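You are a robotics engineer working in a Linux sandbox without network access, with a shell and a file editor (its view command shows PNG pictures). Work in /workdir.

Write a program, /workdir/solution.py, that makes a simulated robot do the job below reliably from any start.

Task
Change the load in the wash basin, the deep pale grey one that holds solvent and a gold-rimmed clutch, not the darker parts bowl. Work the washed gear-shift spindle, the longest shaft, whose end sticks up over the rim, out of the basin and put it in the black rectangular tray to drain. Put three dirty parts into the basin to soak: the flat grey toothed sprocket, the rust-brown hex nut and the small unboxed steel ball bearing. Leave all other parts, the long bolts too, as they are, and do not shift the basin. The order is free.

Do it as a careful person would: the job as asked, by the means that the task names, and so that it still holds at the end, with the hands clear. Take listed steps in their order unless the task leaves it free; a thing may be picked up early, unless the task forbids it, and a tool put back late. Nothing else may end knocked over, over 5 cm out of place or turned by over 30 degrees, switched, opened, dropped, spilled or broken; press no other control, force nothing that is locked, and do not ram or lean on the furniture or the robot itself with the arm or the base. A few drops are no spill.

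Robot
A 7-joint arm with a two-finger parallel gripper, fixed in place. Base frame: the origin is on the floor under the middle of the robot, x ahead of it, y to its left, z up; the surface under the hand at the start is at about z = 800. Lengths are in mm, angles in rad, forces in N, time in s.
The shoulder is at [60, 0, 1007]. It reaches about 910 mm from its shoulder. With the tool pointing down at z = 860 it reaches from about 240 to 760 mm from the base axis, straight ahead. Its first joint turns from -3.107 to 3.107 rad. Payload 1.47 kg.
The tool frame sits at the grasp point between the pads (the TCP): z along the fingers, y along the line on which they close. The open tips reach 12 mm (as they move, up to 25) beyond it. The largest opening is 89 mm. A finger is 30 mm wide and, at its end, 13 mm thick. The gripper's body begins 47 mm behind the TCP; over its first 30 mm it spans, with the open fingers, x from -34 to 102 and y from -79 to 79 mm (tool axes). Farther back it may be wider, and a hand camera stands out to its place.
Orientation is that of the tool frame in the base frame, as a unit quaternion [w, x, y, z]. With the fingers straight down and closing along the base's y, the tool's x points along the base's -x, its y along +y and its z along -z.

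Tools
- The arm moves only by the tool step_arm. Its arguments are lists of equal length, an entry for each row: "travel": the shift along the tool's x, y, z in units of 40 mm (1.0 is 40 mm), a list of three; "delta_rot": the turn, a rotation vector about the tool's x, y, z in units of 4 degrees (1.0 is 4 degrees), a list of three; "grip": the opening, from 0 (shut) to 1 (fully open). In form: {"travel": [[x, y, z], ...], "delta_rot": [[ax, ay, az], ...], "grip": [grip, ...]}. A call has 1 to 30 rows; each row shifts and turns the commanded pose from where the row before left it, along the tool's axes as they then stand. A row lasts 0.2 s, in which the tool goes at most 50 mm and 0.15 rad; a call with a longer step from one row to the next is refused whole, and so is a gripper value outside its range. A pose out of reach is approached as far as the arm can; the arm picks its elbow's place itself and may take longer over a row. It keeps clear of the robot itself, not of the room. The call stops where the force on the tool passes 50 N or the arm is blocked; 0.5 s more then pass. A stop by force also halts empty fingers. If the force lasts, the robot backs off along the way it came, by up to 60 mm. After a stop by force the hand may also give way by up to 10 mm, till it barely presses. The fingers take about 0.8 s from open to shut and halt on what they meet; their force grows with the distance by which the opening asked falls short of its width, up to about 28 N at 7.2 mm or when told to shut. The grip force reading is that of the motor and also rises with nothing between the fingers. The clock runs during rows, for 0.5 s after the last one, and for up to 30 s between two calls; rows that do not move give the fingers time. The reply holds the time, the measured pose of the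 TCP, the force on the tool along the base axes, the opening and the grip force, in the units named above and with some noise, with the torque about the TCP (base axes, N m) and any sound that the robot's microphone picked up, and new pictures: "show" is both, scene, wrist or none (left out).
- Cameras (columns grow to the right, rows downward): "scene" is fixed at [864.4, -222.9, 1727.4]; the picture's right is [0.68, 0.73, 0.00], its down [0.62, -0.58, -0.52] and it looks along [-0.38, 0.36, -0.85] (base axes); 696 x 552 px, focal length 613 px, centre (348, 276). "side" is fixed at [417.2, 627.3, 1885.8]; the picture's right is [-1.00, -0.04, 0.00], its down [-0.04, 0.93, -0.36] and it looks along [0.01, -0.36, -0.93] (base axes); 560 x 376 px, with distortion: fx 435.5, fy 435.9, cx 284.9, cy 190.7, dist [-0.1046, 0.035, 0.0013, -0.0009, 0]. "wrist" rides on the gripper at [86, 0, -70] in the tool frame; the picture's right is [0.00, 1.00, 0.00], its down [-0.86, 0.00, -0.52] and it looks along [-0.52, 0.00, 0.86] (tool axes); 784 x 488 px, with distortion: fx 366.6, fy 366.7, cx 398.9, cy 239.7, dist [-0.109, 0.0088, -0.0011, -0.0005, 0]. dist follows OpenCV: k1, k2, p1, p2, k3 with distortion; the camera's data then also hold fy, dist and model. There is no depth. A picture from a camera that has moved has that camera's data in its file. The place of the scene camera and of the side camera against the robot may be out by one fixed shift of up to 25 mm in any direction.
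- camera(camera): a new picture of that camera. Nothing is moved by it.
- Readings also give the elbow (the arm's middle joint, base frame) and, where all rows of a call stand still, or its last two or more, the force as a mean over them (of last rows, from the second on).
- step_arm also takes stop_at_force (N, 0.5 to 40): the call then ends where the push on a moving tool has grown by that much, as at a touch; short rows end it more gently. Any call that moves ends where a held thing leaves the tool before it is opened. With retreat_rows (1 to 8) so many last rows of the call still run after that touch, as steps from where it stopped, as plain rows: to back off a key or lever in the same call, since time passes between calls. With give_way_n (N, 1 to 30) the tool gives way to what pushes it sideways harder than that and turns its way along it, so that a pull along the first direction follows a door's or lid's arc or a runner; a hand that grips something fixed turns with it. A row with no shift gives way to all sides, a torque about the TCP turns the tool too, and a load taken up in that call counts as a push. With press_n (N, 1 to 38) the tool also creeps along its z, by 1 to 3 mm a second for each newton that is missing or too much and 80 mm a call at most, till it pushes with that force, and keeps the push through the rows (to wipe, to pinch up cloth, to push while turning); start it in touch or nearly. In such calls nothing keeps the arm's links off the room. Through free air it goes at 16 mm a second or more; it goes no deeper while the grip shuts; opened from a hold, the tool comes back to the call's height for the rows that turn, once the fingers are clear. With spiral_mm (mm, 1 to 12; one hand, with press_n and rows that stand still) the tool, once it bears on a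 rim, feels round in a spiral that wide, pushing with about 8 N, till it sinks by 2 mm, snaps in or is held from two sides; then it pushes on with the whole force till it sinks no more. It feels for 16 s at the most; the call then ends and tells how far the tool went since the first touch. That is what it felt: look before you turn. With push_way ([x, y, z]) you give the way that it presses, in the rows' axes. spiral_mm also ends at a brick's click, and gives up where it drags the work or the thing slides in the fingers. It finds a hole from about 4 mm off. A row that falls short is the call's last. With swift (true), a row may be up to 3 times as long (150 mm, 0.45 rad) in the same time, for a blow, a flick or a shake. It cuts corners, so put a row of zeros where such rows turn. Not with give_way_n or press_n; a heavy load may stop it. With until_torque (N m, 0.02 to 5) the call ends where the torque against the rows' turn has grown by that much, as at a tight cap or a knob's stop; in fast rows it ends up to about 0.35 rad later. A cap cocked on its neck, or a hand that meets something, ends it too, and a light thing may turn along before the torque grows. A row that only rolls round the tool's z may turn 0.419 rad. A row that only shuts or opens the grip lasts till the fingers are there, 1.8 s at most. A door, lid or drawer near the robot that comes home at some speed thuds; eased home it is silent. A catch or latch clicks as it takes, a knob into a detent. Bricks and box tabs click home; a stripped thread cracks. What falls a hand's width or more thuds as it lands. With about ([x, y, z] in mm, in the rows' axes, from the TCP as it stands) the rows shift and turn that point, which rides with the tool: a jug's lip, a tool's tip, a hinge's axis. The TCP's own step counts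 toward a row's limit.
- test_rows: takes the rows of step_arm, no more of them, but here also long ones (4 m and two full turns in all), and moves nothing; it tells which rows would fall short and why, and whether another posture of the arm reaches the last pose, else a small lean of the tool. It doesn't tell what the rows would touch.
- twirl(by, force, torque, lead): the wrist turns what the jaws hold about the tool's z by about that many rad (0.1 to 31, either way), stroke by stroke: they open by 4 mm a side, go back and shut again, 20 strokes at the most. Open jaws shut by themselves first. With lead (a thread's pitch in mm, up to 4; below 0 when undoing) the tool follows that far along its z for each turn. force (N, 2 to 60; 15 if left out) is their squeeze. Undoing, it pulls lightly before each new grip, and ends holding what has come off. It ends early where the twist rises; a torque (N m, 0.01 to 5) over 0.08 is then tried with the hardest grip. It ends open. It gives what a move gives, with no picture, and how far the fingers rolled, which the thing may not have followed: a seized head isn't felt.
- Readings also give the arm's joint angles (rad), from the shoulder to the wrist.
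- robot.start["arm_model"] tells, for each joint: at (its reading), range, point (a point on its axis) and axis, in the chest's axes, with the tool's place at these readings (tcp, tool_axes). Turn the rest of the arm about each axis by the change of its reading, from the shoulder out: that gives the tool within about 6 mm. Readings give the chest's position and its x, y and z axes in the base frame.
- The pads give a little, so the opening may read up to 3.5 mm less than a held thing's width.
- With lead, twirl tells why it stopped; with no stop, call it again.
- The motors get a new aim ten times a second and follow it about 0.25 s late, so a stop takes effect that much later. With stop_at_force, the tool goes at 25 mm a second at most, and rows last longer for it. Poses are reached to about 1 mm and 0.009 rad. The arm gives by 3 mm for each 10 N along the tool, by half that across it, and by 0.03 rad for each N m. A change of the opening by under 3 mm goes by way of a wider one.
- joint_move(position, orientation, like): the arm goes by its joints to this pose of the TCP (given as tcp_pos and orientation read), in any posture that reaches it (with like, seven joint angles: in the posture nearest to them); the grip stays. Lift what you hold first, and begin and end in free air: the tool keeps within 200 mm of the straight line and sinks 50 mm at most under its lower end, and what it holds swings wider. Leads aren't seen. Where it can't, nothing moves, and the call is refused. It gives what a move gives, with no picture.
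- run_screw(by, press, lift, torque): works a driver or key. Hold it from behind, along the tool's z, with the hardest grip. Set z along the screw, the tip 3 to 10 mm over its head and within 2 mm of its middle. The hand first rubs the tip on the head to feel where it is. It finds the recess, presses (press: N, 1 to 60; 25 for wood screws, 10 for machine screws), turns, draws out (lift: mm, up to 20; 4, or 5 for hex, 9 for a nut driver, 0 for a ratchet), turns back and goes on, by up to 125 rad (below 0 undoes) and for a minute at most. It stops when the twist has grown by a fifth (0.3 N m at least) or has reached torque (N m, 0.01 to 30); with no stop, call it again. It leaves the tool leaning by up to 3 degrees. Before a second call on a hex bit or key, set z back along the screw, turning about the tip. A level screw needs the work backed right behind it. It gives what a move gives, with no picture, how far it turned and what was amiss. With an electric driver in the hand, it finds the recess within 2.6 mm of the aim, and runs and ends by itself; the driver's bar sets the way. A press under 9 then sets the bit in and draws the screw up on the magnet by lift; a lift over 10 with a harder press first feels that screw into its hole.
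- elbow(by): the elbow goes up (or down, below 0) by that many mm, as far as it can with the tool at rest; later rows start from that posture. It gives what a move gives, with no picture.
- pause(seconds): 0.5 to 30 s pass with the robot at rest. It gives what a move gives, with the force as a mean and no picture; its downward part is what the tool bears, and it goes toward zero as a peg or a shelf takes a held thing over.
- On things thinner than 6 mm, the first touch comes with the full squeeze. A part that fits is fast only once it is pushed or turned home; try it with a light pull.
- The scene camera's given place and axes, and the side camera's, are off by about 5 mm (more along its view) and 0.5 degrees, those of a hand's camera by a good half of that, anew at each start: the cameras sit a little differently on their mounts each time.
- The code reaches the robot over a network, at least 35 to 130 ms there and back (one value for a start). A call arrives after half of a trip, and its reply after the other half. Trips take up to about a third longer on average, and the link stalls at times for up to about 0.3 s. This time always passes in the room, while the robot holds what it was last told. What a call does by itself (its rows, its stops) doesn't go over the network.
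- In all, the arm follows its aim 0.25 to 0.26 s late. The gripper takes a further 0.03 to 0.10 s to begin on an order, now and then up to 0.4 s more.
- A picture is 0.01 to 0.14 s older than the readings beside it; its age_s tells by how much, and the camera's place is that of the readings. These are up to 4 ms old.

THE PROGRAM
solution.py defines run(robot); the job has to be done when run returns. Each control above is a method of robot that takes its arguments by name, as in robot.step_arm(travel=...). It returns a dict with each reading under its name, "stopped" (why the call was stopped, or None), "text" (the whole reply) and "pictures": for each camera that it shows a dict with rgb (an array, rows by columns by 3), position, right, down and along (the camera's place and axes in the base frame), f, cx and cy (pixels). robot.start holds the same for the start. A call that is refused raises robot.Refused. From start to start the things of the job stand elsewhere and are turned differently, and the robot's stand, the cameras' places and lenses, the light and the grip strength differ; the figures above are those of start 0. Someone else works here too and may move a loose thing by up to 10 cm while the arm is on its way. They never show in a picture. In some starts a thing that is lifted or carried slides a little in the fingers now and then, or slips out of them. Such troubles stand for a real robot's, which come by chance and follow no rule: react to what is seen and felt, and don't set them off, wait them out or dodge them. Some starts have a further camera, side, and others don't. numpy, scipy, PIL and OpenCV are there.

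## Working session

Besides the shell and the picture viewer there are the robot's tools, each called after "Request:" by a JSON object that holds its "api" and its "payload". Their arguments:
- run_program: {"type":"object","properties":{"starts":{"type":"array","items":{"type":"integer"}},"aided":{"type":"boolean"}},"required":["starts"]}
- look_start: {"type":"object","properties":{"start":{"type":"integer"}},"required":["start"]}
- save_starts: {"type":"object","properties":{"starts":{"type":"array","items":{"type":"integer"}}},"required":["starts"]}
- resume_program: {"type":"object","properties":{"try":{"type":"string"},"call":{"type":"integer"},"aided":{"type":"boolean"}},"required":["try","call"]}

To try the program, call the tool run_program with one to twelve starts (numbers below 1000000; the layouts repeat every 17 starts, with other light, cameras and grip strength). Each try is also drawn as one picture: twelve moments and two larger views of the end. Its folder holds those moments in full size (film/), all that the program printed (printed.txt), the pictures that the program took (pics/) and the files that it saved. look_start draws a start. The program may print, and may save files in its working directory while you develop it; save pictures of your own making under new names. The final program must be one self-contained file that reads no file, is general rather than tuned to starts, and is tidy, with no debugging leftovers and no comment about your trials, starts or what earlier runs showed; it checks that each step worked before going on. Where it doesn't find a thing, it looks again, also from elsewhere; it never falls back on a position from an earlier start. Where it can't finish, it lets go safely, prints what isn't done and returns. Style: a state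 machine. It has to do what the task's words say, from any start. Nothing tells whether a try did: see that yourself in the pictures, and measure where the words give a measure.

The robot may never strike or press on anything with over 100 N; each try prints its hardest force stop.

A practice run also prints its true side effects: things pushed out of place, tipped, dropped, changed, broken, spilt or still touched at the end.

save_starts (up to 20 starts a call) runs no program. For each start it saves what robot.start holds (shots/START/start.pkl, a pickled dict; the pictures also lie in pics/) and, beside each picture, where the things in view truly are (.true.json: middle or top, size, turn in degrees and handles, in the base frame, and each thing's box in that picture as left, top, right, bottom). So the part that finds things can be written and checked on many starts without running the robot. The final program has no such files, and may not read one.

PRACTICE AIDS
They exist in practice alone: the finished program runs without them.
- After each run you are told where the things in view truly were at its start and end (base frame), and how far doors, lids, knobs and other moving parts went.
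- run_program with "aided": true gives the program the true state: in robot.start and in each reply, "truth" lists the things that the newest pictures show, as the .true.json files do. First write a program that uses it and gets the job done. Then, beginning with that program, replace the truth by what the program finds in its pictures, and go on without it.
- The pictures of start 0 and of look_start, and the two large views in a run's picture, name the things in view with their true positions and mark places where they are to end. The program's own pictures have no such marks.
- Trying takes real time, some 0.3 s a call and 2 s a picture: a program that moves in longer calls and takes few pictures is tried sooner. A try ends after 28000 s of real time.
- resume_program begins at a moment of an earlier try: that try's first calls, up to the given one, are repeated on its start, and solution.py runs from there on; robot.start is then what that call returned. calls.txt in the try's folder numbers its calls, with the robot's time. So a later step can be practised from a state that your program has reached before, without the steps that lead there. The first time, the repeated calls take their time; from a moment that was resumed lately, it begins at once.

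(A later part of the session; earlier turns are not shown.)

Request:
{"api": "run_program", "payload": {"starts": [39,34,35,36,38,40,45,46]}}

```text
start 39: the program ran to its end; ended at 1391 s after 623 calls; force stops 0; side effects: drain tray was pushed out of place; picture: runs/019_start39/film.png
truly, at the start (base frame, mm): gear-shift spindle middle [842.0, 155.0, 847.0], turned 50.0 degrees; drain tray middle [492.0, 300.0, 833.0], turned 180.0 degrees; front sprocket middle [451.0, 254.0, 812.0], turned -178.0 degrees; wash basin middle [804.0, 156.0, 846.0], turned 90.0 degrees; rusty nut middle [444.0, 170.0, 814.0], turned -178.0 degrees; worn ball bearing middle [309.0, 49.0, 804.0], turned 173.0 degrees; long flange bolt middle [417.0, 334.0, 811.0], turned -110.0 degrees; long flange bolt middle [502.0, 246.0, 816.0], turned -51.0 degrees; long flange bolt middle [433.0, 411.0, 812.0], turned -92.0 degrees; rubber mallet middle [260.0, 320.0, 829.0], turned 94.0 degrees; long flange bolt middle [562.0, 347.0, 820.0], turned -156.0 degrees; worn ball bearing inner race middle [309.0, 49.0, 804.0], turned to 0.0 degrees (shut 0.0, open 360.0)
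truly, at the end (base frame, mm): gear-shift spindle middle [476.0, 292.0, 815.0], turned 137.0 degrees; drain tray middle [458.0, 252.0, 831.0], turned -158.0 degrees; front sprocket middle [503.0, 304.0, 839.0], turned 134.0 degrees; wash basin middle [804.0, 156.0, 846.0], turned 90.0 degrees; rusty nut middle [806.0, 118.0, 810.0], turned 1.0 degrees; worn ball bearing middle [774.0, 90.0, 808.0], turned -10.0 degrees; sprocket cover middle [482.0, -28.0, 825.0], turned 94.0 degrees; clutch cover middle [510.0, -252.0, 842.0], turned 90.0 degrees; long flange bolt middle [487.0, 206.0, 816.0], turned -27.0 degrees; long flange bolt middle [374.0, 253.0, 813.0], turned -87.0 degrees; kick-start lever middle [654.0, 6.0, 815.0], turned 82.0 degrees; kick-start lever boss middle [656.0, 120.0, 811.0], turned to -0.7 degrees (shut 0.0, open -95.0); flat screwdriver middle [225.0, -200.0, 815.0], turned 92.0 degrees
truly, parts that move: worn ball bearing inner race turns from 0 (shut) to 360 (open) degrees: 0 at the start, 0 to 1.3 on the way, 1.3 at the end; kick-start lever boss turns from 0 (shut) to -95 (open) degrees: -0 at the start, -0.7 to -0 on the way, -0.7 at the end; caliper slider slides from 0 (shut) to 150 (open) mm: -0 at the start, -0 to -0 on the way, -0 at the end; degreaser bottle trigger turns from 0 (shut) to 20 (open) degrees: -0 at the start, -0 to -0 on the way, -0 at the end; bearing box lid turns from 0 (shut) to 150 (open) degrees: -0 at the start, -0 to -0 on the way, -0 at the end; bearing box lid turns from 0 (shut) to 150 (open) degrees: -0 at the start, -0 to -0 on the way, -0 at the end; bearing box lid turns from 0 (shut) to 150 (open) degrees: -0 at the start, -0 to -0 on the way, -0 at the end; tester contact finger turns from 0 (shut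) to 110 (open) degrees: 110 at the start, 110 to 110 on the way, 110 at the end
Not done: the sprocket is not in the basin.

start 34: the program ran to its end; ended at 402 s after 188 calls; force stops 0; side effects: none; picture: runs/019_start34/film.png
truly, at the start (base frame, mm): gear-shift spindle middle [842.0, 205.0, 847.0], turned 50.0 degrees; drain tray middle [492.0, 350.0, 833.0], turned 180.0 degrees; front sprocket middle [451.0, 304.0, 812.0], turned -178.0 degrees; wash basin middle [804.0, 206.0, 846.0], turned 90.0 degrees; rusty nut middle [444.0, 220.0, 814.0], turned -178.0 degrees; worn ball bearing middle [252.0, 98.0, 804.0], turned -90.0 degrees; long flange bolt middle [502.0, 296.0, 816.0], turned -51.0 degrees; long flange bolt middle [417.0, 384.0, 811.0], turned -110.0 degrees; sprocket cover middle [468.0, 51.0, 825.0], turned 90.0 degrees; worn ball bearing inner race middle [252.0, 98.0, 804.0], turned to 0.0 degrees (shut 0.0, open 360.0); long flange bolt middle [433.0, 461.0, 812.0], turned -92.0 degrees; rubber mallet middle [260.0, 370.0, 829.0], turned 94.0 degrees; long flange bolt middle [562.0, 397.0, 820.0], turned -156.0 degrees
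truly, at the end (base frame, mm): gear-shift spindle middle [526.0, 369.0, 817.0], turned -58.0 degrees; drain tray middle [493.0, 351.0, 833.0], turned 180.0 degrees; front sprocket middle [778.0, 168.0, 809.0], turned -112.0 degrees; wash basin middle [804.0, 206.0, 846.0], turned 90.0 degrees; rusty nut middle [728.0, 194.0, 810.0], turned 121.0 degrees; worn ball bearing middle [857.0, 228.0, 813.0], turned -115.0 degrees; sprocket cover middle [468.0, 51.0, 825.0], turned 90.0 degrees; clutch cover middle [510.0, -202.0, 842.0], turned 90.0 degrees; flat screwdriver middle [225.0, -150.0, 815.0], turned 92.0 degrees; kick-start lever middle [647.0, 51.0, 815.0], turned 90.0 degrees; kick-start lever boss middle [634.0, 164.0, 811.0], turned to -0.0 degrees (shut 0.0, open -95.0); long flange bolt middle [502.0, 297.0, 818.0], turned -51.0 degrees
truly, parts that move: worn ball bearing inner race turns from 0 (shut) to 360 (open) degrees: 0 at the start, 0 to 0.2 on the way, 0.2 at the end; kick-start lever boss turns from 0 (shut) to -95 (open) degrees: -0 at the start, -0 to -0 on the way, -0 at the end; bearing box lid turns from 0 (shut) to 150 (open) degrees: -0 at the start, -0 to -0 on the way, -0 at the end; bearing box lid turns from 0 (shut) to 150 (open) degrees: -0 at the start, -0 to -0 on the way, -0 at the end; degreaser bottle trigger turns from 0 (shut) to 20 (open) degrees: -0 at the start, -0 to -0 on the way, -0 at the end; caliper slider slides from 0 (shut) to 150 (open) mm: -0 at the start, -0 to -0 on the way, -0 at the end; bearing box lid turns from 0 (shut) to 150 (open) degrees: -0 at the start, -0 to -0 on the way, -0 at the end

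start 35: the program ran to its end; ended at 457 s after 210 calls; force stops 0; side effects: none; picture: runs/019_start35/film.png
truly, at the start (base frame, mm): gear-shift spindle middle [842.0, 155.0, 847.0], turned 50.0 degrees; drain tray middle [492.0, 300.0, 833.0], turned 180.0 degrees; front sprocket middle [451.0, 254.0, 812.0], turned -178.0 degrees; wash basin middle [804.0, 156.0, 846.0], turned 90.0 degrees; rusty nut middle [444.0, 170.0, 814.0], turned -178.0 degrees; worn ball bearing middle [316.0, 21.0, 804.0], turned -146.0 degrees; rubber mallet middle [260.0, 320.0, 829.0], turned 94.0 degrees; long flange bolt middle [417.0, 334.0, 811.0], turned -110.0 degrees; long flange bolt middle [433.0, 411.0, 812.0], turned -92.0 degrees; caliper slider middle [361.0, 521.0, 803.0], slid to -0.0 (shut 0.0, open 150.0); long flange bolt middle [502.0, 246.0, 816.0], turned -51.0 degrees; vernier caliper middle [370.0, 599.0, 803.0], turned 90.0 degrees; long flange bolt middle [562.0, 347.0, 820.0], turned -156.0 degrees; worn ball bearing inner race middle [316.0, 21.0, 804.0], turned to 0.0 degrees (shut 0.0, open 360.0)
truly, at the end (base frame, mm): gear-shift spindle middle [525.0, 329.0, 817.0], turned 113.0 degrees; drain tray middle [493.0, 301.0, 833.0], turned 180.0 degrees; front sprocket middle [780.0, 115.0, 809.0], turned -133.0 degrees; wash basin middle [804.0, 156.0, 846.0], turned 90.0 degrees; rusty nut middle [729.0, 141.0, 810.0], turned 109.0 degrees; worn ball bearing middle [853.0, 175.0, 808.0], turned -146.0 degrees; sprocket cover middle [468.0, 1.0, 825.0], turned 90.0 degrees; clutch cover middle [510.0, -252.0, 842.0], turned 90.0 degrees; long flange bolt middle [502.0, 247.0, 818.0], turned -51.0 degrees; kick-start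 lever boss middle [634.0, 114.0, 811.0], turned to 0.0 degrees (shut 0.0, open -95.0); kick-start lever middle [647.0, 1.0, 815.0], turned 90.0 degrees; flat screwdriver middle [225.0, -200.0, 815.0], turned 92.0 degrees
truly, parts that move: caliper slider slides from 0 (shut) to 150 (open) mm: -0 at the start, -0 to -0 on the way, -0 at the end; worn ball bearing inner race turns from 0 (shut) to 360 (open) degrees: 0 at the start, 0 to 0 on the way, 0 at the end; kick-start lever boss turns from 0 (shut) to -95 (open) degrees: -0 at the start, -0 to -0 on the way, 0 at the end; degreaser bottle trigger turns from 0 (shut) to 20 (open) degrees: -0 at the start, -0 to -0 on the way, -0 at the end; bearing box lid turns from 0 (shut) to 150 (open) degrees: -0 at the start, -0 to -0 on the way, -0 at the end; bearing box lid turns from 0 (shut) to 150 (open) degrees: -0 at the start, -0 to -0 on the way, -0 at the end; bearing box lid turns from 0 (shut) to 150 (open) degrees: -0 at the start, -0 to -0 on the way, -0 at the end

start 36: the program ran to its end; ended at 407 s after 188 calls; force stops 0; side effects: none; picture: runs/019_start36/film.png
truly, at the start (base frame, mm): gear-shift spindle middle [842.0, 155.0, 847.0], turned 50.0 degrees; drain tray middle [492.0, 300.0, 833.0], turned 180.0 degrees; front sprocket middle [451.0, 254.0, 812.0], turned -178.0 degrees; wash basin middle [804.0, 156.0, 846.0], turned 90.0 degrees; rusty nut middle [444.0, 170.0, 814.0], turned -178.0 degrees; worn ball bearing middle [215.0, 104.0, 804.0], turned -10.0 degrees; rubber mallet middle [260.0, 320.0, 829.0], turned 94.0 degrees; long flange bolt middle [417.0, 334.0, 811.0], turned -110.0 degrees; long flange bolt middle [433.0, 411.0, 812.0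], turned -92.0 degrees; caliper slider middle [361.0, 521.0, 803.0], slid to -0.0 (shut 0.0, open 150.0); vernier caliper middle [370.0, 599.0, 803.0], turned 90.0 degrees; worn ball bearing inner race middle [215.0, 104.0, 804.0], turned to 0.0 degrees (shut 0.0, open 360.0); long flange bolt middle [502.0, 246.0, 816.0], turned -51.0 degrees; long flange bolt middle [562.0, 347.0, 820.0], turned -156.0 degrees
truly, at the end (base frame, mm): gear-shift spindle middle [524.0, 332.0, 817.0], turned 112.0 degrees; drain tray middle [493.0, 301.0, 833.0], turned 180.0 degrees; front sprocket middle [782.0, 117.0, 809.0], turned -148.0 degrees; wash basin middle [804.0, 156.0, 846.0], turned 90.0 degrees; rusty nut middle [854.0, 178.0, 810.0], turned 85.0 degrees; worn ball bearing middle [735.0, 134.0, 808.0], turned 4.0 degrees; sprocket cover middle [468.0, 1.0, 825.0], turned 90.0 degrees; clutch cover middle [510.0, -252.0, 842.0], turned 90.0 degrees; long flange bolt middle [502.0, 247.0, 818.0], turned -51.0 degrees; kick-start lever boss middle [634.0, 114.0, 811.0], turned to -0.0 degrees (shut 0.0, open -95.0); kick-start lever middle [647.0, 1.0, 815.0], turned 90.0 degrees; flat screwdriver middle [225.0, -200.0, 815.0], turned 92.0 degrees
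truly, parts that move: caliper slider slides from 0 (shut) to 150 (open) mm: -0 at the start, -0 to -0 on the way, -0 at the end; worn ball bearing inner race turns from 0 (shut) to 360 (open) degrees: 0 at the start, 0 to 0 on the way, 0 at the end; kick-start lever boss turns from 0 (shut) to -95 (open) degrees: -0 at the start, -0 to -0 on the way, -0 at the end; degreaser bottle trigger turns from 0 (shut) to 20 (open) degrees: -0 at the start, -0 to -0 on the way, -0 at the end; bearing box lid turns from 0 (shut) to 150 (open) degrees: -0 at the start, -0 to -0 on the way, -0 at the end; bearing box lid turns from 0 (shut) to 150 (open) degrees: -0 at the start, -0 to -0 on the way, -0 at the end; bearing box lid turns from 0 (shut) to 150 (open) degrees: -0 at the start, -0 to -0 on the way, -0 at the end

start 38: the program ran to its end; ended at 385 s after 188 calls; force stops 0; side effects: none; picture: runs/019_start38/film.png
truly, at the start (base frame, mm): gear-shift spindle middle [842.0, 255.0, 847.0], turned 50.0 degrees; drain tray middle [492.0, 400.0, 833.0], turned 180.0 degrees; front sprocket middle [451.0, 354.0, 812.0], turned -178.0 degrees; wash basin middle [804.0, 256.0, 846.0], turned 90.0 degrees; rusty nut middle [444.0, 270.0, 814.0], turned -178.0 degrees; worn ball bearing middle [319.0, 193.0, 804.0], turned 78.0 degrees; rubber mallet middle [260.0, 420.0, 829.0], turned 94.0 degrees; worn ball bearing inner race middle [319.0, 193.0, 804.0], turned to 0.0 degrees (shut 0.0, open 360.0); long flange bolt middle [417.0, 434.0, 811.0], turned -110.0 degrees; long flange bolt middle [433.0, 511.0, 812.0], turned -92.0 degrees; long flange bolt middle [502.0, 346.0, 816.0], turned -51.0 degrees; caliper slider middle [360.0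, 621.0, 803.0], slid to -0.0 (shut 0.0, open 150.0)
truly, at the end (base frame, mm): gear-shift spindle middle [524.0, 431.0, 817.0], turned 114.0 degrees; drain tray middle [493.0, 401.0, 833.0], turned 180.0 degrees; front sprocket middle [774.0, 206.0, 809.0], turned -93.0 degrees; wash basin middle [804.0, 256.0, 846.0], turned 90.0 degrees; rusty nut middle [728.0, 243.0, 810.0], turned 111.0 degrees; worn ball bearing middle [855.0, 277.0, 812.0], turned 80.0 degrees; sprocket cover middle [468.0, 101.0, 825.0], turned 90.0 degrees; clutch cover middle [510.0, -152.0, 842.0], turned 90.0 degrees; flat screwdriver middle [225.0, -100.0, 815.0], turned 92.0 degrees; kick-start lever middle [646.0, 101.0, 815.0], turned 90.0 degrees; oil-filter rotor cover middle [695.0, -207.0, 875.0], turned 93.0 degrees; kick-start lever boss middle [634.0, 214.0, 811.0], turned to -0.0 degrees (shut 0.0, open -95.0)
truly, parts that move: worn ball bearing inner race turns from 0 (shut) to 360 (open) degrees: 0 at the start, 0 to 0 on the way, 0 at the end; caliper slider slides from 0 (shut) to 150 (open) mm: -0 at the start, -0 to -0 on the way, -0 at the end; kick-start lever boss turns from 0 (shut) to -95 (open) degrees: -0 at the start, -0 to -0 on the way, -0 at the end; degreaser bottle trigger turns from 0 (shut) to 20 (open) degrees: -0 at the start, -0 to -0 on the way, -0 at the end; bearing box lid turns from 0 (shut) to 150 (open) degrees: -0 at the start, -0 to -0 on the way, -0 at the end; bearing box lid turns from 0 (shut) to 150 (open) degrees: -0 at the start, -0 to -0 on the way, -0 at the end; bearing box lid turns from 0 (shut) to 150 (open) degrees: -0 at the start, -0 to -0 on the way, -0 at the end

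start 40: the program ran to its end; ended at 410 s after 188 calls; force stops 0; side effects: none; picture: runs/019_start40/film.png
truly, at the start (base frame, mm): gear-shift spindle middle [842.0, 205.0, 847.0], turned 50.0 degrees; drain tray middle [492.0, 350.0, 833.0], turned 180.0 degrees; front sprocket middle [451.0, 303.0, 812.0], turned -178.0 degrees; wash basin middle [804.0, 205.0, 846.0], turned 90.0 degrees; rusty nut middle [445.0, 219.0, 814.0], turned -178.0 degrees; worn ball bearing middle [222.0, 114.0, 804.0], turned 93.0 degrees; rubber mallet middle [260.0, 370.0, 829.0], turned 94.0 degrees; long flange bolt middle [417.0, 384.0, 811.0], turned -110.0 degrees; long flange bolt middle [433.0, 461.0, 812.0], turned -92.0 degrees; caliper slider middle [361.0, 570.0, 803.0], slid to -0.0 (shut 0.0, open 150.0); long flange bolt middle [502.0, 296.0, 816.0], turned -51.0 degrees; long flange bolt middle [562.0, 397.0, 820.0], turned -156.0 degrees; vernier caliper middle [370.0, 649.0, 803.0], turned 90.0 degrees; tester contact finger middle [431.0, 810.0, 973.0], turned to 110.0 degrees (shut 0.0, open 110.0); worn ball bearing inner race middle [222.0, 114.0, 804.0], turned to 0.0 degrees (shut 0.0, open 360.0)
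truly, at the end (base frame, mm): gear-shift spindle middle [526.0, 373.0, 817.0], turned -58.0 degrees; drain tray middle [493.0, 350.0, 833.0], turned 180.0 degrees; front sprocket middle [778.0, 168.0, 809.0], turned -108.0 degrees; wash basin middle [804.0, 205.0, 846.0], turned 90.0 degrees; rusty nut middle [856.0, 225.0, 810.0], turned 56.0 degrees; worn ball bearing middle [735.0, 187.0, 808.0], turned 150.0 degrees; sprocket cover middle [468.0, 50.0, 825.0], turned 90.0 degrees; clutch cover middle [510.0, -202.0, 842.0], turned 90.0 degrees; flat screwdriver middle [225.0, -150.0, 815.0], turned 92.0 degrees; kick-start lever middle [647.0, 51.0, 815.0], turned 90.0 degrees; kick-start lever boss middle [634.0, 164.0, 811.0], turned to -0.0 degrees (shut 0.0, open -95.0); long flange bolt middle [503.0, 297.0, 818.0], turned -51.0 degrees
truly, parts that move: caliper slider slides from 0 (shut) to 150 (open) mm: -0 at the start, -0 to -0 on the way, -0 at the end; tester contact finger turns from 0 (shut) to 110 (open) degrees: 110 at the start, 110 to 110 on the way, 110 at the end; worn ball bearing inner race turns from 0 (shut) to 360 (open) degrees: 0 at the start, 0 to 0 on the way, 0 at the end; kick-start lever boss turns from 0 (shut) to -95 (open) degrees: -0 at the start, -0 to -0 on the way, -0 at the end; degreaser bottle trigger turns from 0 (shut) to 20 (open) degrees: -0 at the start, -0 to -0 on the way, -0 at the end; bearing box lid turns from 0 (shut) to 150 (open) degrees: -0 at the start, -0 to -0 on the way, -0 at the end

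start 45: the program ran to its end; ended at 519 s after 236 calls; force stops 0; side effects: none; picture: runs/019_start45/film.png
truly, at the start (base frame, mm): gear-shift spindle middle [892.0, 205.0, 847.0], turned 50.0 degrees; drain tray middle [542.0, 350.0, 833.0], turned 180.0 degrees; front sprocket middle [501.0, 304.0, 812.0], turned -178.0 degrees; wash basin middle [854.0, 206.0, 846.0], turned 90.0 degrees; rusty nut middle [494.0, 220.0, 814.0], turned -178.0 degrees; worn ball bearing middle [355.0, 5.0, 804.0], turned 167.0 degrees; sprocket cover middle [518.0, 51.0, 825.0], turned 90.0 degrees; worn ball bearing inner race middle [355.0, 5.0, 804.0], turned to 0.0 degrees (shut 0.0, open 360.0)
truly, at the end (base frame, mm): gear-shift spindle middle [576.0, 382.0, 817.0], turned 118.0 degrees; drain tray middle [543.0, 351.0, 833.0], turned 180.0 degrees; front sprocket middle [824.0, 161.0, 809.0], turned -75.0 degrees; wash basin middle [854.0, 206.0, 846.0], turned 90.0 degrees; rusty nut middle [912.0, 227.0, 810.0], turned 96.0 degrees; worn ball bearing middle [785.0, 187.0, 808.0], turned -122.0 degrees; sprocket cover middle [518.0, 51.0, 825.0], turned 90.0 degrees; clutch cover middle [560.0, -202.0, 842.0], turned 90.0 degrees; flat screwdriver middle [275.0, -150.0, 815.0], turned 92.0 degrees; kick-start lever middle [697.0, 51.0, 815.0], turned 90.0 degrees
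truly, parts that move: worn ball bearing inner race turns from 0 (shut) to 360 (open) degrees: 0 at the start, 0 to 0 on the way, 0 at the end; kick-start lever boss turns from 0 (shut) to -95 (open) degrees: -0 at the start, -0 to -0 on the way, -0 at the end; degreaser bottle trigger turns from 0 (shut) to 20 (open) degrees: -0 at the start, -0 to -0 on the way, -0 at the end; caliper slider slides from 0 (shut) to 150 (open) mm: -0 at the start, -0 to -0 on the way, -0 at the end; bearing box lid turns from 0 (shut) to 150 (open) degrees: -0 at the start, -0 to -0 on the way, -0 at the end; bearing box lid turns from 0 (shut) to 150 (open) degrees: -0 at the start, -0 to -0 on the way, -0 at the end; bearing box lid turns from 0 (shut) to 150 (open) degrees: -0 at the start, -0 to -0 on the way, -0 at the end

start 46: the program ran to its end; ended at 401 s after 190 calls; force stops 0; side effects: none; picture: runs/019_start46/film.png
truly, at the start (base frame, mm): gear-shift spindle middle [842.0, 205.0, 847.0], turned 50.0 degrees; drain tray middle [513.0, 516.0, 829.0], turned 177.0 degrees; front sprocket middle [469.0, 472.0, 811.0], turned 180.0 degrees; wash basin middle [804.0, 206.0, 846.0], turned 90.0 degrees; rusty nut middle [458.0, 388.0, 814.0], turned 180.0 degrees; worn ball bearing middle [285.0, -45.0, 804.0], turned -144.0 degrees; sprocket cover middle [468.0, 51.0, 825.0], turned 90.0 degrees; worn ball bearing inner race middle [285.0, -45.0, 804.0], turned to 0.0 degrees (shut 0.0, open 360.0)
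truly, at the end (base frame, mm): gear-shift spindle middle [550.0, 537.0, 814.0], turned -66.0 degrees; drain tray middle [513.0, 516.0, 829.0], turned 177.0 degrees; front sprocket middle [775.0, 159.0, 809.0], turned -116.0 degrees; wash basin middle [804.0, 206.0, 846.0], turned 90.0 degrees; rusty nut middle [730.0, 191.0, 810.0], turned 118.0 degrees; worn ball bearing middle [853.0, 225.0, 808.0], turned -155.0 degrees; sprocket cover middle [468.0, 51.0, 825.0], turned 90.0 degrees; clutch cover middle [510.0, -202.0, 842.0], turned 90.0 degrees; flat screwdriver middle [225.0, -150.0, 815.0], turned 92.0 degrees; kick-start lever middle [646.0, 51.0, 815.0], turned 90.0 degrees; kick-start lever boss middle [633.0, 164.0, 811.0], turned to -0.0 degrees (shut 0.0, open -95.0)
truly, parts that move: worn ball bearing inner race turns from 0 (shut) to 360 (open) degrees: 0 at the start, 0 to 0 on the way, 0 at the end; kick-start lever boss turns from 0 (shut) to -95 (open) degrees: -0 at the start, -0 to -0 on the way, -0 at the end; degreaser bottle trigger turns from 0 (shut) to 20 (open) degrees: -0 at the start, -0 to -0 on the way, -0 at the end; caliper slider slides from 0 (shut) to 150 (open) mm: 0.1 at the start, 0.1 to 0.1 on the way, 0.1 at the end; tester contact finger turns from 0 (shut) to 110 (open) degrees: 110 at the start, 110 to 110 on the way, 110 at the end; bearing box lid turns from 0 (shut) to 150 (open) degrees: -0 at the start, -0 to -0 on the way, -0 at the end; bearing box lid turns from 0 (shut) to 150 (open) degrees: -0 at the start, -0 to -0 on the way, -0 at the end; bearing box lid turns from 0 (shut) to 150 (open) degrees: -0 at the start, -0 to -0 on the way, -0 at the end
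```

```bash
cd /workdir/dev; ls; wc -l src/*; python sumy.py 019
```

```text
a.png
an1.py
b.png
base.py
brief.sh
build.sh
cal.pkl
cal.py
cal2.py
cal3.py
ed.py
f1.py
geo.py
geo2.py
geo3.py
hs.py
kin.py
lg.sh
lib.py
m0.png
m1.png
m2.png
mont.py
old
p1.py
p2.py
p3.py
p4.py
p5.py
p6.py
p7.py
p8.py
p9.py
pk.py
proto.py
r46.sh
src
sumy.py
t1.py
t10.py
t11.py
t12.py
t13.py
t14.py
t15.py
t16.py
t2.py
t20.py
t21.py
t22.py
t23.py
t24.py
t25.py
t26.py
t27.py
t28.py
t29.py
t3.py
t30.py
t31.py
t32.py
t33.py
t34.py
t35.py
t36.py
t37.py
t38.py
t39.py
t4.py
t40.py
t41.py
t42.py
t43.py
t44.py
t45.py
t46.py
t47.py
t48.py
t49.py
t5.py
t50.py
t51.py
t52.py
t53.py
t54.py
t6.py
t7.py
t8.py
t9.py
tail.py
z1.py
z2.py
z3.py
  259 src/a_core.py
   76 src/b_hand.py
  331 src/c_find.py
  244 src/d_parts.py
  343 src/e_plan.py
  114 src/f_arm.py
  469 src/g_job.py
 1836 total
019_start34 SURVEY G:spin f G:spr h59 f G:bal h31 f G:hex h62
019_start35 SURVEY G:spin f G:spr h59 f G:bal h73 f f G:bal h86 f G:hex h65
019_start36 SURVEY G:spin f G:spr h62 f G:bal h68 f G:hex h29
019_start38 SURVEY G:spin f G:spr h63 f G:bal h75 f G:hex h62
019_start39 SURVEY G:spin f G:spr h60 SLIP@CARRY[614.5,198.6,941.9] f SEARCH_PART f FALLEN G:spr h52 REACH@GRASP_PART f FALLEN SEARCH_PART f FALLEN SEARCH_PART SURVEY f SEARCH_PART f FALLEN SEARCH_PART f SEARCH_PART SURVEY f SEARCH_PART GIVE_UP f G:bal h31 f G:hex h29
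019_start40 SURVEY G:spin f G:spr h58 f G:bal h69 f G:hex h30
019_start45 SURVEY G:spin f G:spr h62 f G:bal h65 f f G:bal h68 f G:hex h59 SLIP@CARRY[493.6,230.0,938.2] f G:hex h61
019_start46 SURVEY G:spin f G:spr h61 f G:bal h74 f G:hex h64
```

```bash
cd /workdir/dev; cat src/a_core.py src/b_hand.py
```

```text
"""Change the load of the wash basin: spindle out into the tray, three dirty parts in.

Lengths are in mm and angles in degrees unless a name says otherwise; places are in the base frame.
"""
import contextlib
import copy
import functools
import itertools
from collections import Counter
from dataclasses import dataclass
from enum import Enum, auto

import cv2
import numpy as np
from scipy import ndimage
from scipy.spatial.transform import Rotation

UP = np.array([0.0, 0.0, 1.0])
BENCH = 800.0


# ---------------------------------------------------------------- geometry

def unit(v):
    return v / np.maximum(np.sqrt(dot(v, v)), 1e-9)[..., None]


def dot(a, b):
    return np.einsum("...i,...i->...", a, b)


def heading(degrees):
    """The level unit vector of a compass direction."""
    a = np.radians(degrees)
    return np.stack([np.cos(a), np.sin(a), np.zeros_like(a)], -1)


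def turned(rotation_vectors):
    return Rotation.from_rotvec(rotation_vectors, degrees=True).as_matrix()


def placed(points, origin, axes):
    """Points of a body in the base frame, for one pose or for many."""
    return origin[..., None, :] + points @ np.swapaxes(axes, -1, -2)


def turn_between(axes, later):
    """The rotation vector that leads from one set of axes to another, about the first set."""
    return Rotation.from_matrix(axes.T @ later).as_rotvec(degrees=True)


def between(start, goal, count):
    """Evenly spaced poses after start, up to goal."""
    (place, axes), turn = start, turn_between(start[1], goal[1])
    return [(place + share * (goal[0] - place), axes @ turned(share * turn)) for share in np.arange(1, count + 1) / count]


def segment(a, b, step):
    return np.linspace(a, b, int(np.linalg.norm(np.subtract(b, a)) / step) + 2)


def straight(a, b, step):
    """Points and tangents of a straight edge."""
    points = segment(a, b, step)
    return points, np.broadcast_to(unit(points[-1] - points[0]), points.shape)


def circle(radius, height=0.0, count=60):
    """Points and tangents of a level circle round the origin."""
    angles = np.arange(count) * 360 / count
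    return radius * heading(angles) + height * UP, heading(angles + 90)


def joined(*outlines):
    return tuple(np.vstack(part) for part in zip(*outlines))


def minimise(cost, guess, spread, rounds=14, count=120):
    """Cross-entropy search. cost takes a row for each candidate; gives the best row and its cost."""
    random = np.random.default_rng(0)
    best = mean = np.array(guess, float)
    cover = np.diag(np.square(np.array(spread, float)))
    for _ in range(rounds):
        tried = random.multivariate_normal(mean, cover, count, method="eigh")
        tried[0] = best
        costs = cost(tried)
        elite = tried[np.argsort(costs)[:count // 7]]
        best, mean = elite[0], elite.mean(0)
        cover = 0.75 * np.cov(elite.T) + 0.25 * cover
    return best, float(costs.min())


def explore(cost, low, high, count=3000, keep=3):
    """Searches a whole box: the best few of many random candidates are refined."""
    tried = np.random.default_rng(0).uniform(low, high, (count, len(low)))
    costs = np.concatenate([cost(rows) for rows in np.array_split(tried, count // 250)])
    spread = np.subtract(high, low) / 14
    return min((minimise(cost, tried[k], spread) for k in np.argsort(costs)[:keep]), key=lambda fit: fit[1])


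# ---------------------------------------------------------------- pictures

def edge_field(rgb, thin):
    """Edge directions as doubled-angle vectors, of nearly unit length on any clear edge."""
    light = np.sqrt(rgb.mean(2) + 10)
    smooth = cv2.GaussianBlur(np.dstack([light, (rgb[..., 0] - rgb[..., 2]) / light]), (0, 0), 0.8)
    gx, gy = cv2.Sobel(smooth, cv2.CV_32F, 1, 0) / 8, cv2.Sobel(smooth, cv2.CV_32F, 0, 1) / 8
    stronger = np.argmax(gx * gx + gy * gy, 2)[..., None]
    gx, gy = (np.take_along_axis(g, stronger, 2)[..., 0] for g in (gx, gy))
    size = np.hypot(gx, gy) + 1e-6
    weight = size ** 2 / (size ** 2 + 0.15 ** 2)
    if thin:
        v, u = np.indices(size.shape, np.float32)
        ahead, behind = (cv2.remap(size, u + k * gx / size, v + k * gy / size, cv2.INTER_LINEAR)
                         for k in (1, -1))
        weight *= np.clip(1 + 4 * (size - np.maximum(ahead, behind)) / size, 0, 1)
    return np.dstack([gx * gx - gy * gy, 2 * gx * gy]) * (weight / size ** 2)[..., None]


def patches(mask, least):
    """The connected parts of a mask that have more than so many cells."""
    labels, _ = ndimage.label(mask)
    return mask & (np.bincount(labels.ravel())[labels] > least)


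class View:
    """A picture with its camera. offset corrects the camera's place, along its own axes."""

    def __init__(self, picture, offset=np.zeros(3)):
        self.picture = np.asarray(picture["rgb"])
        self.axes = np.array([picture["right"], picture["down"], picture["along"]], float)
        self.eye = np.array(picture["position"], float) + offset @ self.axes
        self.lens = np.array([[picture["f"], 0, picture["cx"]],
                              [0, picture.get("fy", picture["f"]), picture["cy"]], [0, 0, 1.0]])
        self.dist = np.array(picture.get("dist", np.zeros(5)), float)
        self.clear = np.ones(self.picture.shape[:2], np.float32)

    @property
    def rgb(self):
        return self.picture.astype(np.float32)

    @property
    def grey(self):
        return cv2.transform(self.rgb, np.full((1, 3), 1 / 3))

    def pixels(self, points):
        local = np.subtract(points, self.eye, dtype=np.float32) @ self.axes.T.astype(np.float32)
        depth = np.maximum(local[..., 2], 1)
        x, y = np.clip(local[..., 0] / depth, -1.7, 1.7), np.clip(local[..., 1] / depth, -1.7, 1.7)
        k1, k2, p1, p2, k3 = self.dist.tolist()
        r = x * x + y * y
        gain = np.maximum(1 + r * (k1 + r * (k2 + r * k3)), 0.7)
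        u = x * gain + 2 * p1 * x * y + p2 * (r + 2 * x * x)
        v = y * gain + 2 * p2 * x * y + p1 * (r + 2 * y * y)
        (fx, _, cx), (_, fy, cy) = self.lens[:2].tolist()
        return np.stack([fx * u + cx, fy * v + cy], -1)

    def rays(self, pixels):
        flat = cv2.undistortPoints(np.array(pixels, float).reshape(-1, 1, 2), self.lens, self.dist)
        return unit(np.insert(flat[:, 0], 2, 1, axis=1) @ self.axes)

    def read(self, layer, points):
        """A layer of the picture at points in space (an array of rows of them); 0 outside it."""
        return cv2.remap(layer, self.pixels(points), None, cv2.INTER_LINEAR)

    def without(self, *bodies):
        """This view, disregarding what convex bodies with the given corners cover."""
        view = copy.copy(self)
        view.clear = self.clear.copy()
        for corners in bodies:
            hull = cv2.convexHull(self.pixels(corners).round().astype(np.int32))
            cv2.fillConvexPoly(view.clear, hull, 0)
            cv2.polylines(view.clear, [hull], True, 0, 9)
        return view

    def change_since(self, earlier):
        """For each pixel, whether it differs from what an earlier view from the same pose showed."""
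        points = self.rays(np.dstack(np.indices(self.clear.shape)[::-1])).reshape(self.picture.shape)
        points *= (BENCH + 30 - self.eye[2]) / np.minimum(points[..., 2:], -0.1)
        points += self.eye
        seen = cv2.erode(self.clear * earlier.read(earlier.clear, points), np.ones((11, 11)), borderValue=0) > 0.99
        drift, _ = cv2.phaseCorrelate(*((grey - cv2.GaussianBlur(grey, (0, 0), 2)) * seen
                                        for grey in (self.grey, earlier.read(earlier.grey, points))))
        pixels = earlier.pixels(points) + np.clip(np.float32(drift), -6, 6)
        now, then = (np.log(cv2.GaussianBlur(rgb, (0, 0), 1) + 15)
                     for rgb in (self.rgb, cv2.remap(earlier.rgb, pixels, None, cv2.INTER_LINEAR)))
        shade = np.clip(128 + 100 * (now - then), 0, 255).astype(np.uint8)
        now -= (cv2.medianBlur(shade, 121) - 128.0) / 100
        near = np.ones((3, 3))
        differs = np.maximum(now - cv2.dilate(then, near), cv2.erode(then, near) - now).max(2) > 0.13
        return patches(ndimage.binary_closing(differs & seen, iterations=2), 40)

    def where_changed(self, earlier):
        """This view, disregarding all that looks as it did in an earlier view from the same pose."""
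        view = self.without()
        view.clear *= ndimage.binary_fill_holes(ndimage.binary_dilation(self.change_since(earlier), iterations=6))
        return view

    def support(self, points, tangents, blur):
        """For each point of an outline, how well an edge of the picture runs along it (-1 to 1)."""
        here = self.pixels(points)
        a, b = np.moveaxis(unit(self.pixels(points + tangents) - here), -1, 0)
        field = cv2.remap(blurred_edges(self, blur), here, None, cv2.INTER_LINEAR)
        return np.clip(field[..., 0] * (b * b - a * a) - 2 * field[..., 1] * a * b, -1, 1)


@functools.lru_cache(maxsize=8)
def blurred_edges(view, blur):
    field = edge_field(view.rgb, thin=True) * view.clear[..., None]
    return cv2.GaussianBlur(field, (0, 0), blur) * (0.8 + 0.9 * blur)


class Chart:
    """A square, level grid of places round a centre, to look at pictures from straight above."""

    def __init__(self, centre, half, step):
        self.step = step
        ticks = np.arange(-round(half / step), round(half / step) + 1) * step
        x, y = np.meshgrid(ticks, ticks)
        self.places = (np.stack([x, y, np.zeros_like(x)], -1) + centre).astype(np.float32)

    def at(self, layer, points, outside=0.0):
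        """A layer of the chart under points (an array of rows of them)."""
        cells = ((points - self.places[0, 0])[..., :2] / self.step).astype(np.float32)
        return cv2.remap(layer.astype(np.float32), cells, None, cv2.INTER_LINEAR, borderValue=outside)

    def peaks(self, score, apart, count):
        """The places and values of the highest local peaks of a layer."""
        rows, columns = np.nonzero(score == ndimage.maximum_filter(score, int(apart / self.step)))
        order = np.argsort(-score[rows, columns])[:count]
        return [(self.places[r, c].astype(float), score[r, c]) for r, c in zip(rows[order], columns[order])]

    def edges(self, view):
        field = edge_field(view.read(view.rgb, self.places), thin=False)
        return field * cv2.erode(view.read(view.clear, self.places), np.ones((5, 5)))[..., None]

    def match(self, field, outline, blur):
        """How well an edge field follows a level outline centred on each place."""
        points, tangents = outline
        reach = int((np.abs(points[:, :2]).max() + 3 * blur) / self.step) + 2
        columns, rows = (points[:, :2] / self.step + reach).round().astype(int).T
        a, b = tangents[:, 0], tangents[:, 1]
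        score = 0
        for channel, weights in enumerate((b * b - a * a, -2 * a * b)):
            kernel = np.zeros((2 * reach + 1,) * 2, np.float32)
            np.add.at(kernel, (rows, columns), weights / len(points))
            kernel = cv2.GaussianBlur(kernel, (0, 0), blur / self.step)
            score += cv2.filter2D(field[..., channel], -1, kernel, borderType=cv2.BORDER_CONSTANT)
        return score


def fit_outline(views, outline, guess, spread, blurs=(2.5, 1.0)):
    """Fits the parameters of outline(parameters, view) to the edges of the views."""
    for blur in blurs:
        def cost(rows):
            return -np.mean([view.support(*outline(rows, view), blur).mean(-1) for view in views], 0)
        guess, misfit = minimise(cost, guess, spread)
        spread = np.multiply(spread, 0.35)
    return guess, -misfit


# ---------------------------------------------------------------- the hand's shape

FULL_OPENING = 89.0
CAMERA_MOUNT = np.array([86.0, 0.0, -70.0])
MIRROR = np.array([1, -1, 1])
# Outward from the pad, and back from the tip.
FINGER_SECTION = [(0, 0), (0, 8), (0, 17), (0, 27), (0, 37), (0, 47), (9, 57), (18, 66),
                  (12, 0), (12, 8), (13, 17), (15, 27), (16, 37), (27, 41), (38, 41), (39, 50), (39, 59)]
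OPEN_FINGER_PROFILE = np.array([(15, 52.9, -18), (15, 51.2, 9.3), (15, 44.4, 9.3),
                                (-15, 44.6, 10.6), (-15, 44.5, -22)])


def tip_reach(opening):
    """How far the finger tips stand beyond the TCP; they swing on 55 mm links."""
    return np.sqrt(55 ** 2 - (opening / 2 - 9) ** 2) - 30


def box_shell(xs, ys, zs, step=12):
    ticks = [np.linspace(a, b, int(np.ceil((b - a) / step)) + 1) for a, b in (xs, ys, zs)]
    grid = np.stack(np.meshgrid(*ticks, indexing="ij"), -1)
    outside = np.ones(grid.shape[:3], bool)
    outside[1:-1, 1:-1, 1:-1] = False
    return grid[outside]


def finger_shape(opening):
    """Points on the finger at +y, in the tool frame."""
    return np.array([(x, opening / 2 + y, tip_reach(opening) - back)
                     for y, back in FINGER_SECTION for x in (-15, -5, 5, 15)])


def hand_shape(opening):
    """Points on the whole hand, in the tool frame."""
    side = np.vstack([finger_shape(opening), box_shell((-7, 7), (62, 79), (-62, -42)),
                      box_shell((-7, 7), (72, 86), (-88, -60))])
    body = box_shell((-23, 23), (-53, 53), (-150, -47), 14)
    body[:, 0] *= 1 + (-47 - body[:, 2]) / 160
    return np.vstack([side, side * MIRROR, body, box_shell((-57, -33), (-15, 15), (-122, -80), 15),
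                      box_shell((74, 112), (-16, 16), (-100, -64), 16)])


def tool_axes(compass, lean, roll=0.0):
    """The tool leaning from straight down towards a compass direction, the camera on that side."""
    angles = np.stack(np.broadcast_arrays(compass, -lean, -roll), -1)
    return Rotation.from_euler("ZYZ", angles, degrees=True).as_matrix() * [1, -1, -1]


def camera_offset(shots):
    """How far the hand camera sits from its given place, from the open fingers' silhouettes."""
    mount = np.mean([(picture["position"] - place) @ axes for picture, place, axes in shots], 0)
    pose = {name: np.mean([picture[name] @ axes for picture, _, axes in shots], 0)
            for name in ("right", "down", "along")}
    view = View(dict(shots[0][0], position=mount, rgb=np.mean([s[0]["rgb"] for s in shots], 0), **pose))
    light = cv2.GaussianBlur(np.log(view.grey + 8), (0, 0), 1)
    corners = OPEN_FINGER_PROFILE
    points = np.vstack([np.linspace(a, b, 12)[1:-1] for a, b in zip(corners, corners[1:])])
    tangents = np.repeat(unit(np.diff(corners, axis=0)), 10, 0)
    points, tangents = joined((points, tangents), (points * MIRROR, -tangents * MIRROR))
    offset = np.zeros(3)
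    for gap, spread in ((16, 4), (6, 2), (2, 0.7)):
        def cost(rows):
            shifted = points - (rows @ view.axes)[:, None]
            here = view.pixels(shifted)
            out = gap * unit(view.pixels(shifted + tangents) - here)[..., ::-1] * np.float32([-1, 1])
            inside, outside = (cv2.remap(light, here + side, None, cv2.INTER_LINEAR,
                                         borderMode=cv2.BORDER_REPLICATE) for side in (-out, out))
            return np.tanh(inside - outside).mean(-1)
        offset, misfit = minimise(cost, offset, [spread] * 3)
    return offset if misfit < -0.3 else np.zeros(3)


def wrist_view(picture, place, axes, opening, offset):
    fingers = [placed(finger_shape(opening) * side, place, axes) for side in (1, MIRROR)]
    return View(picture, offset).without(*fingers)
```

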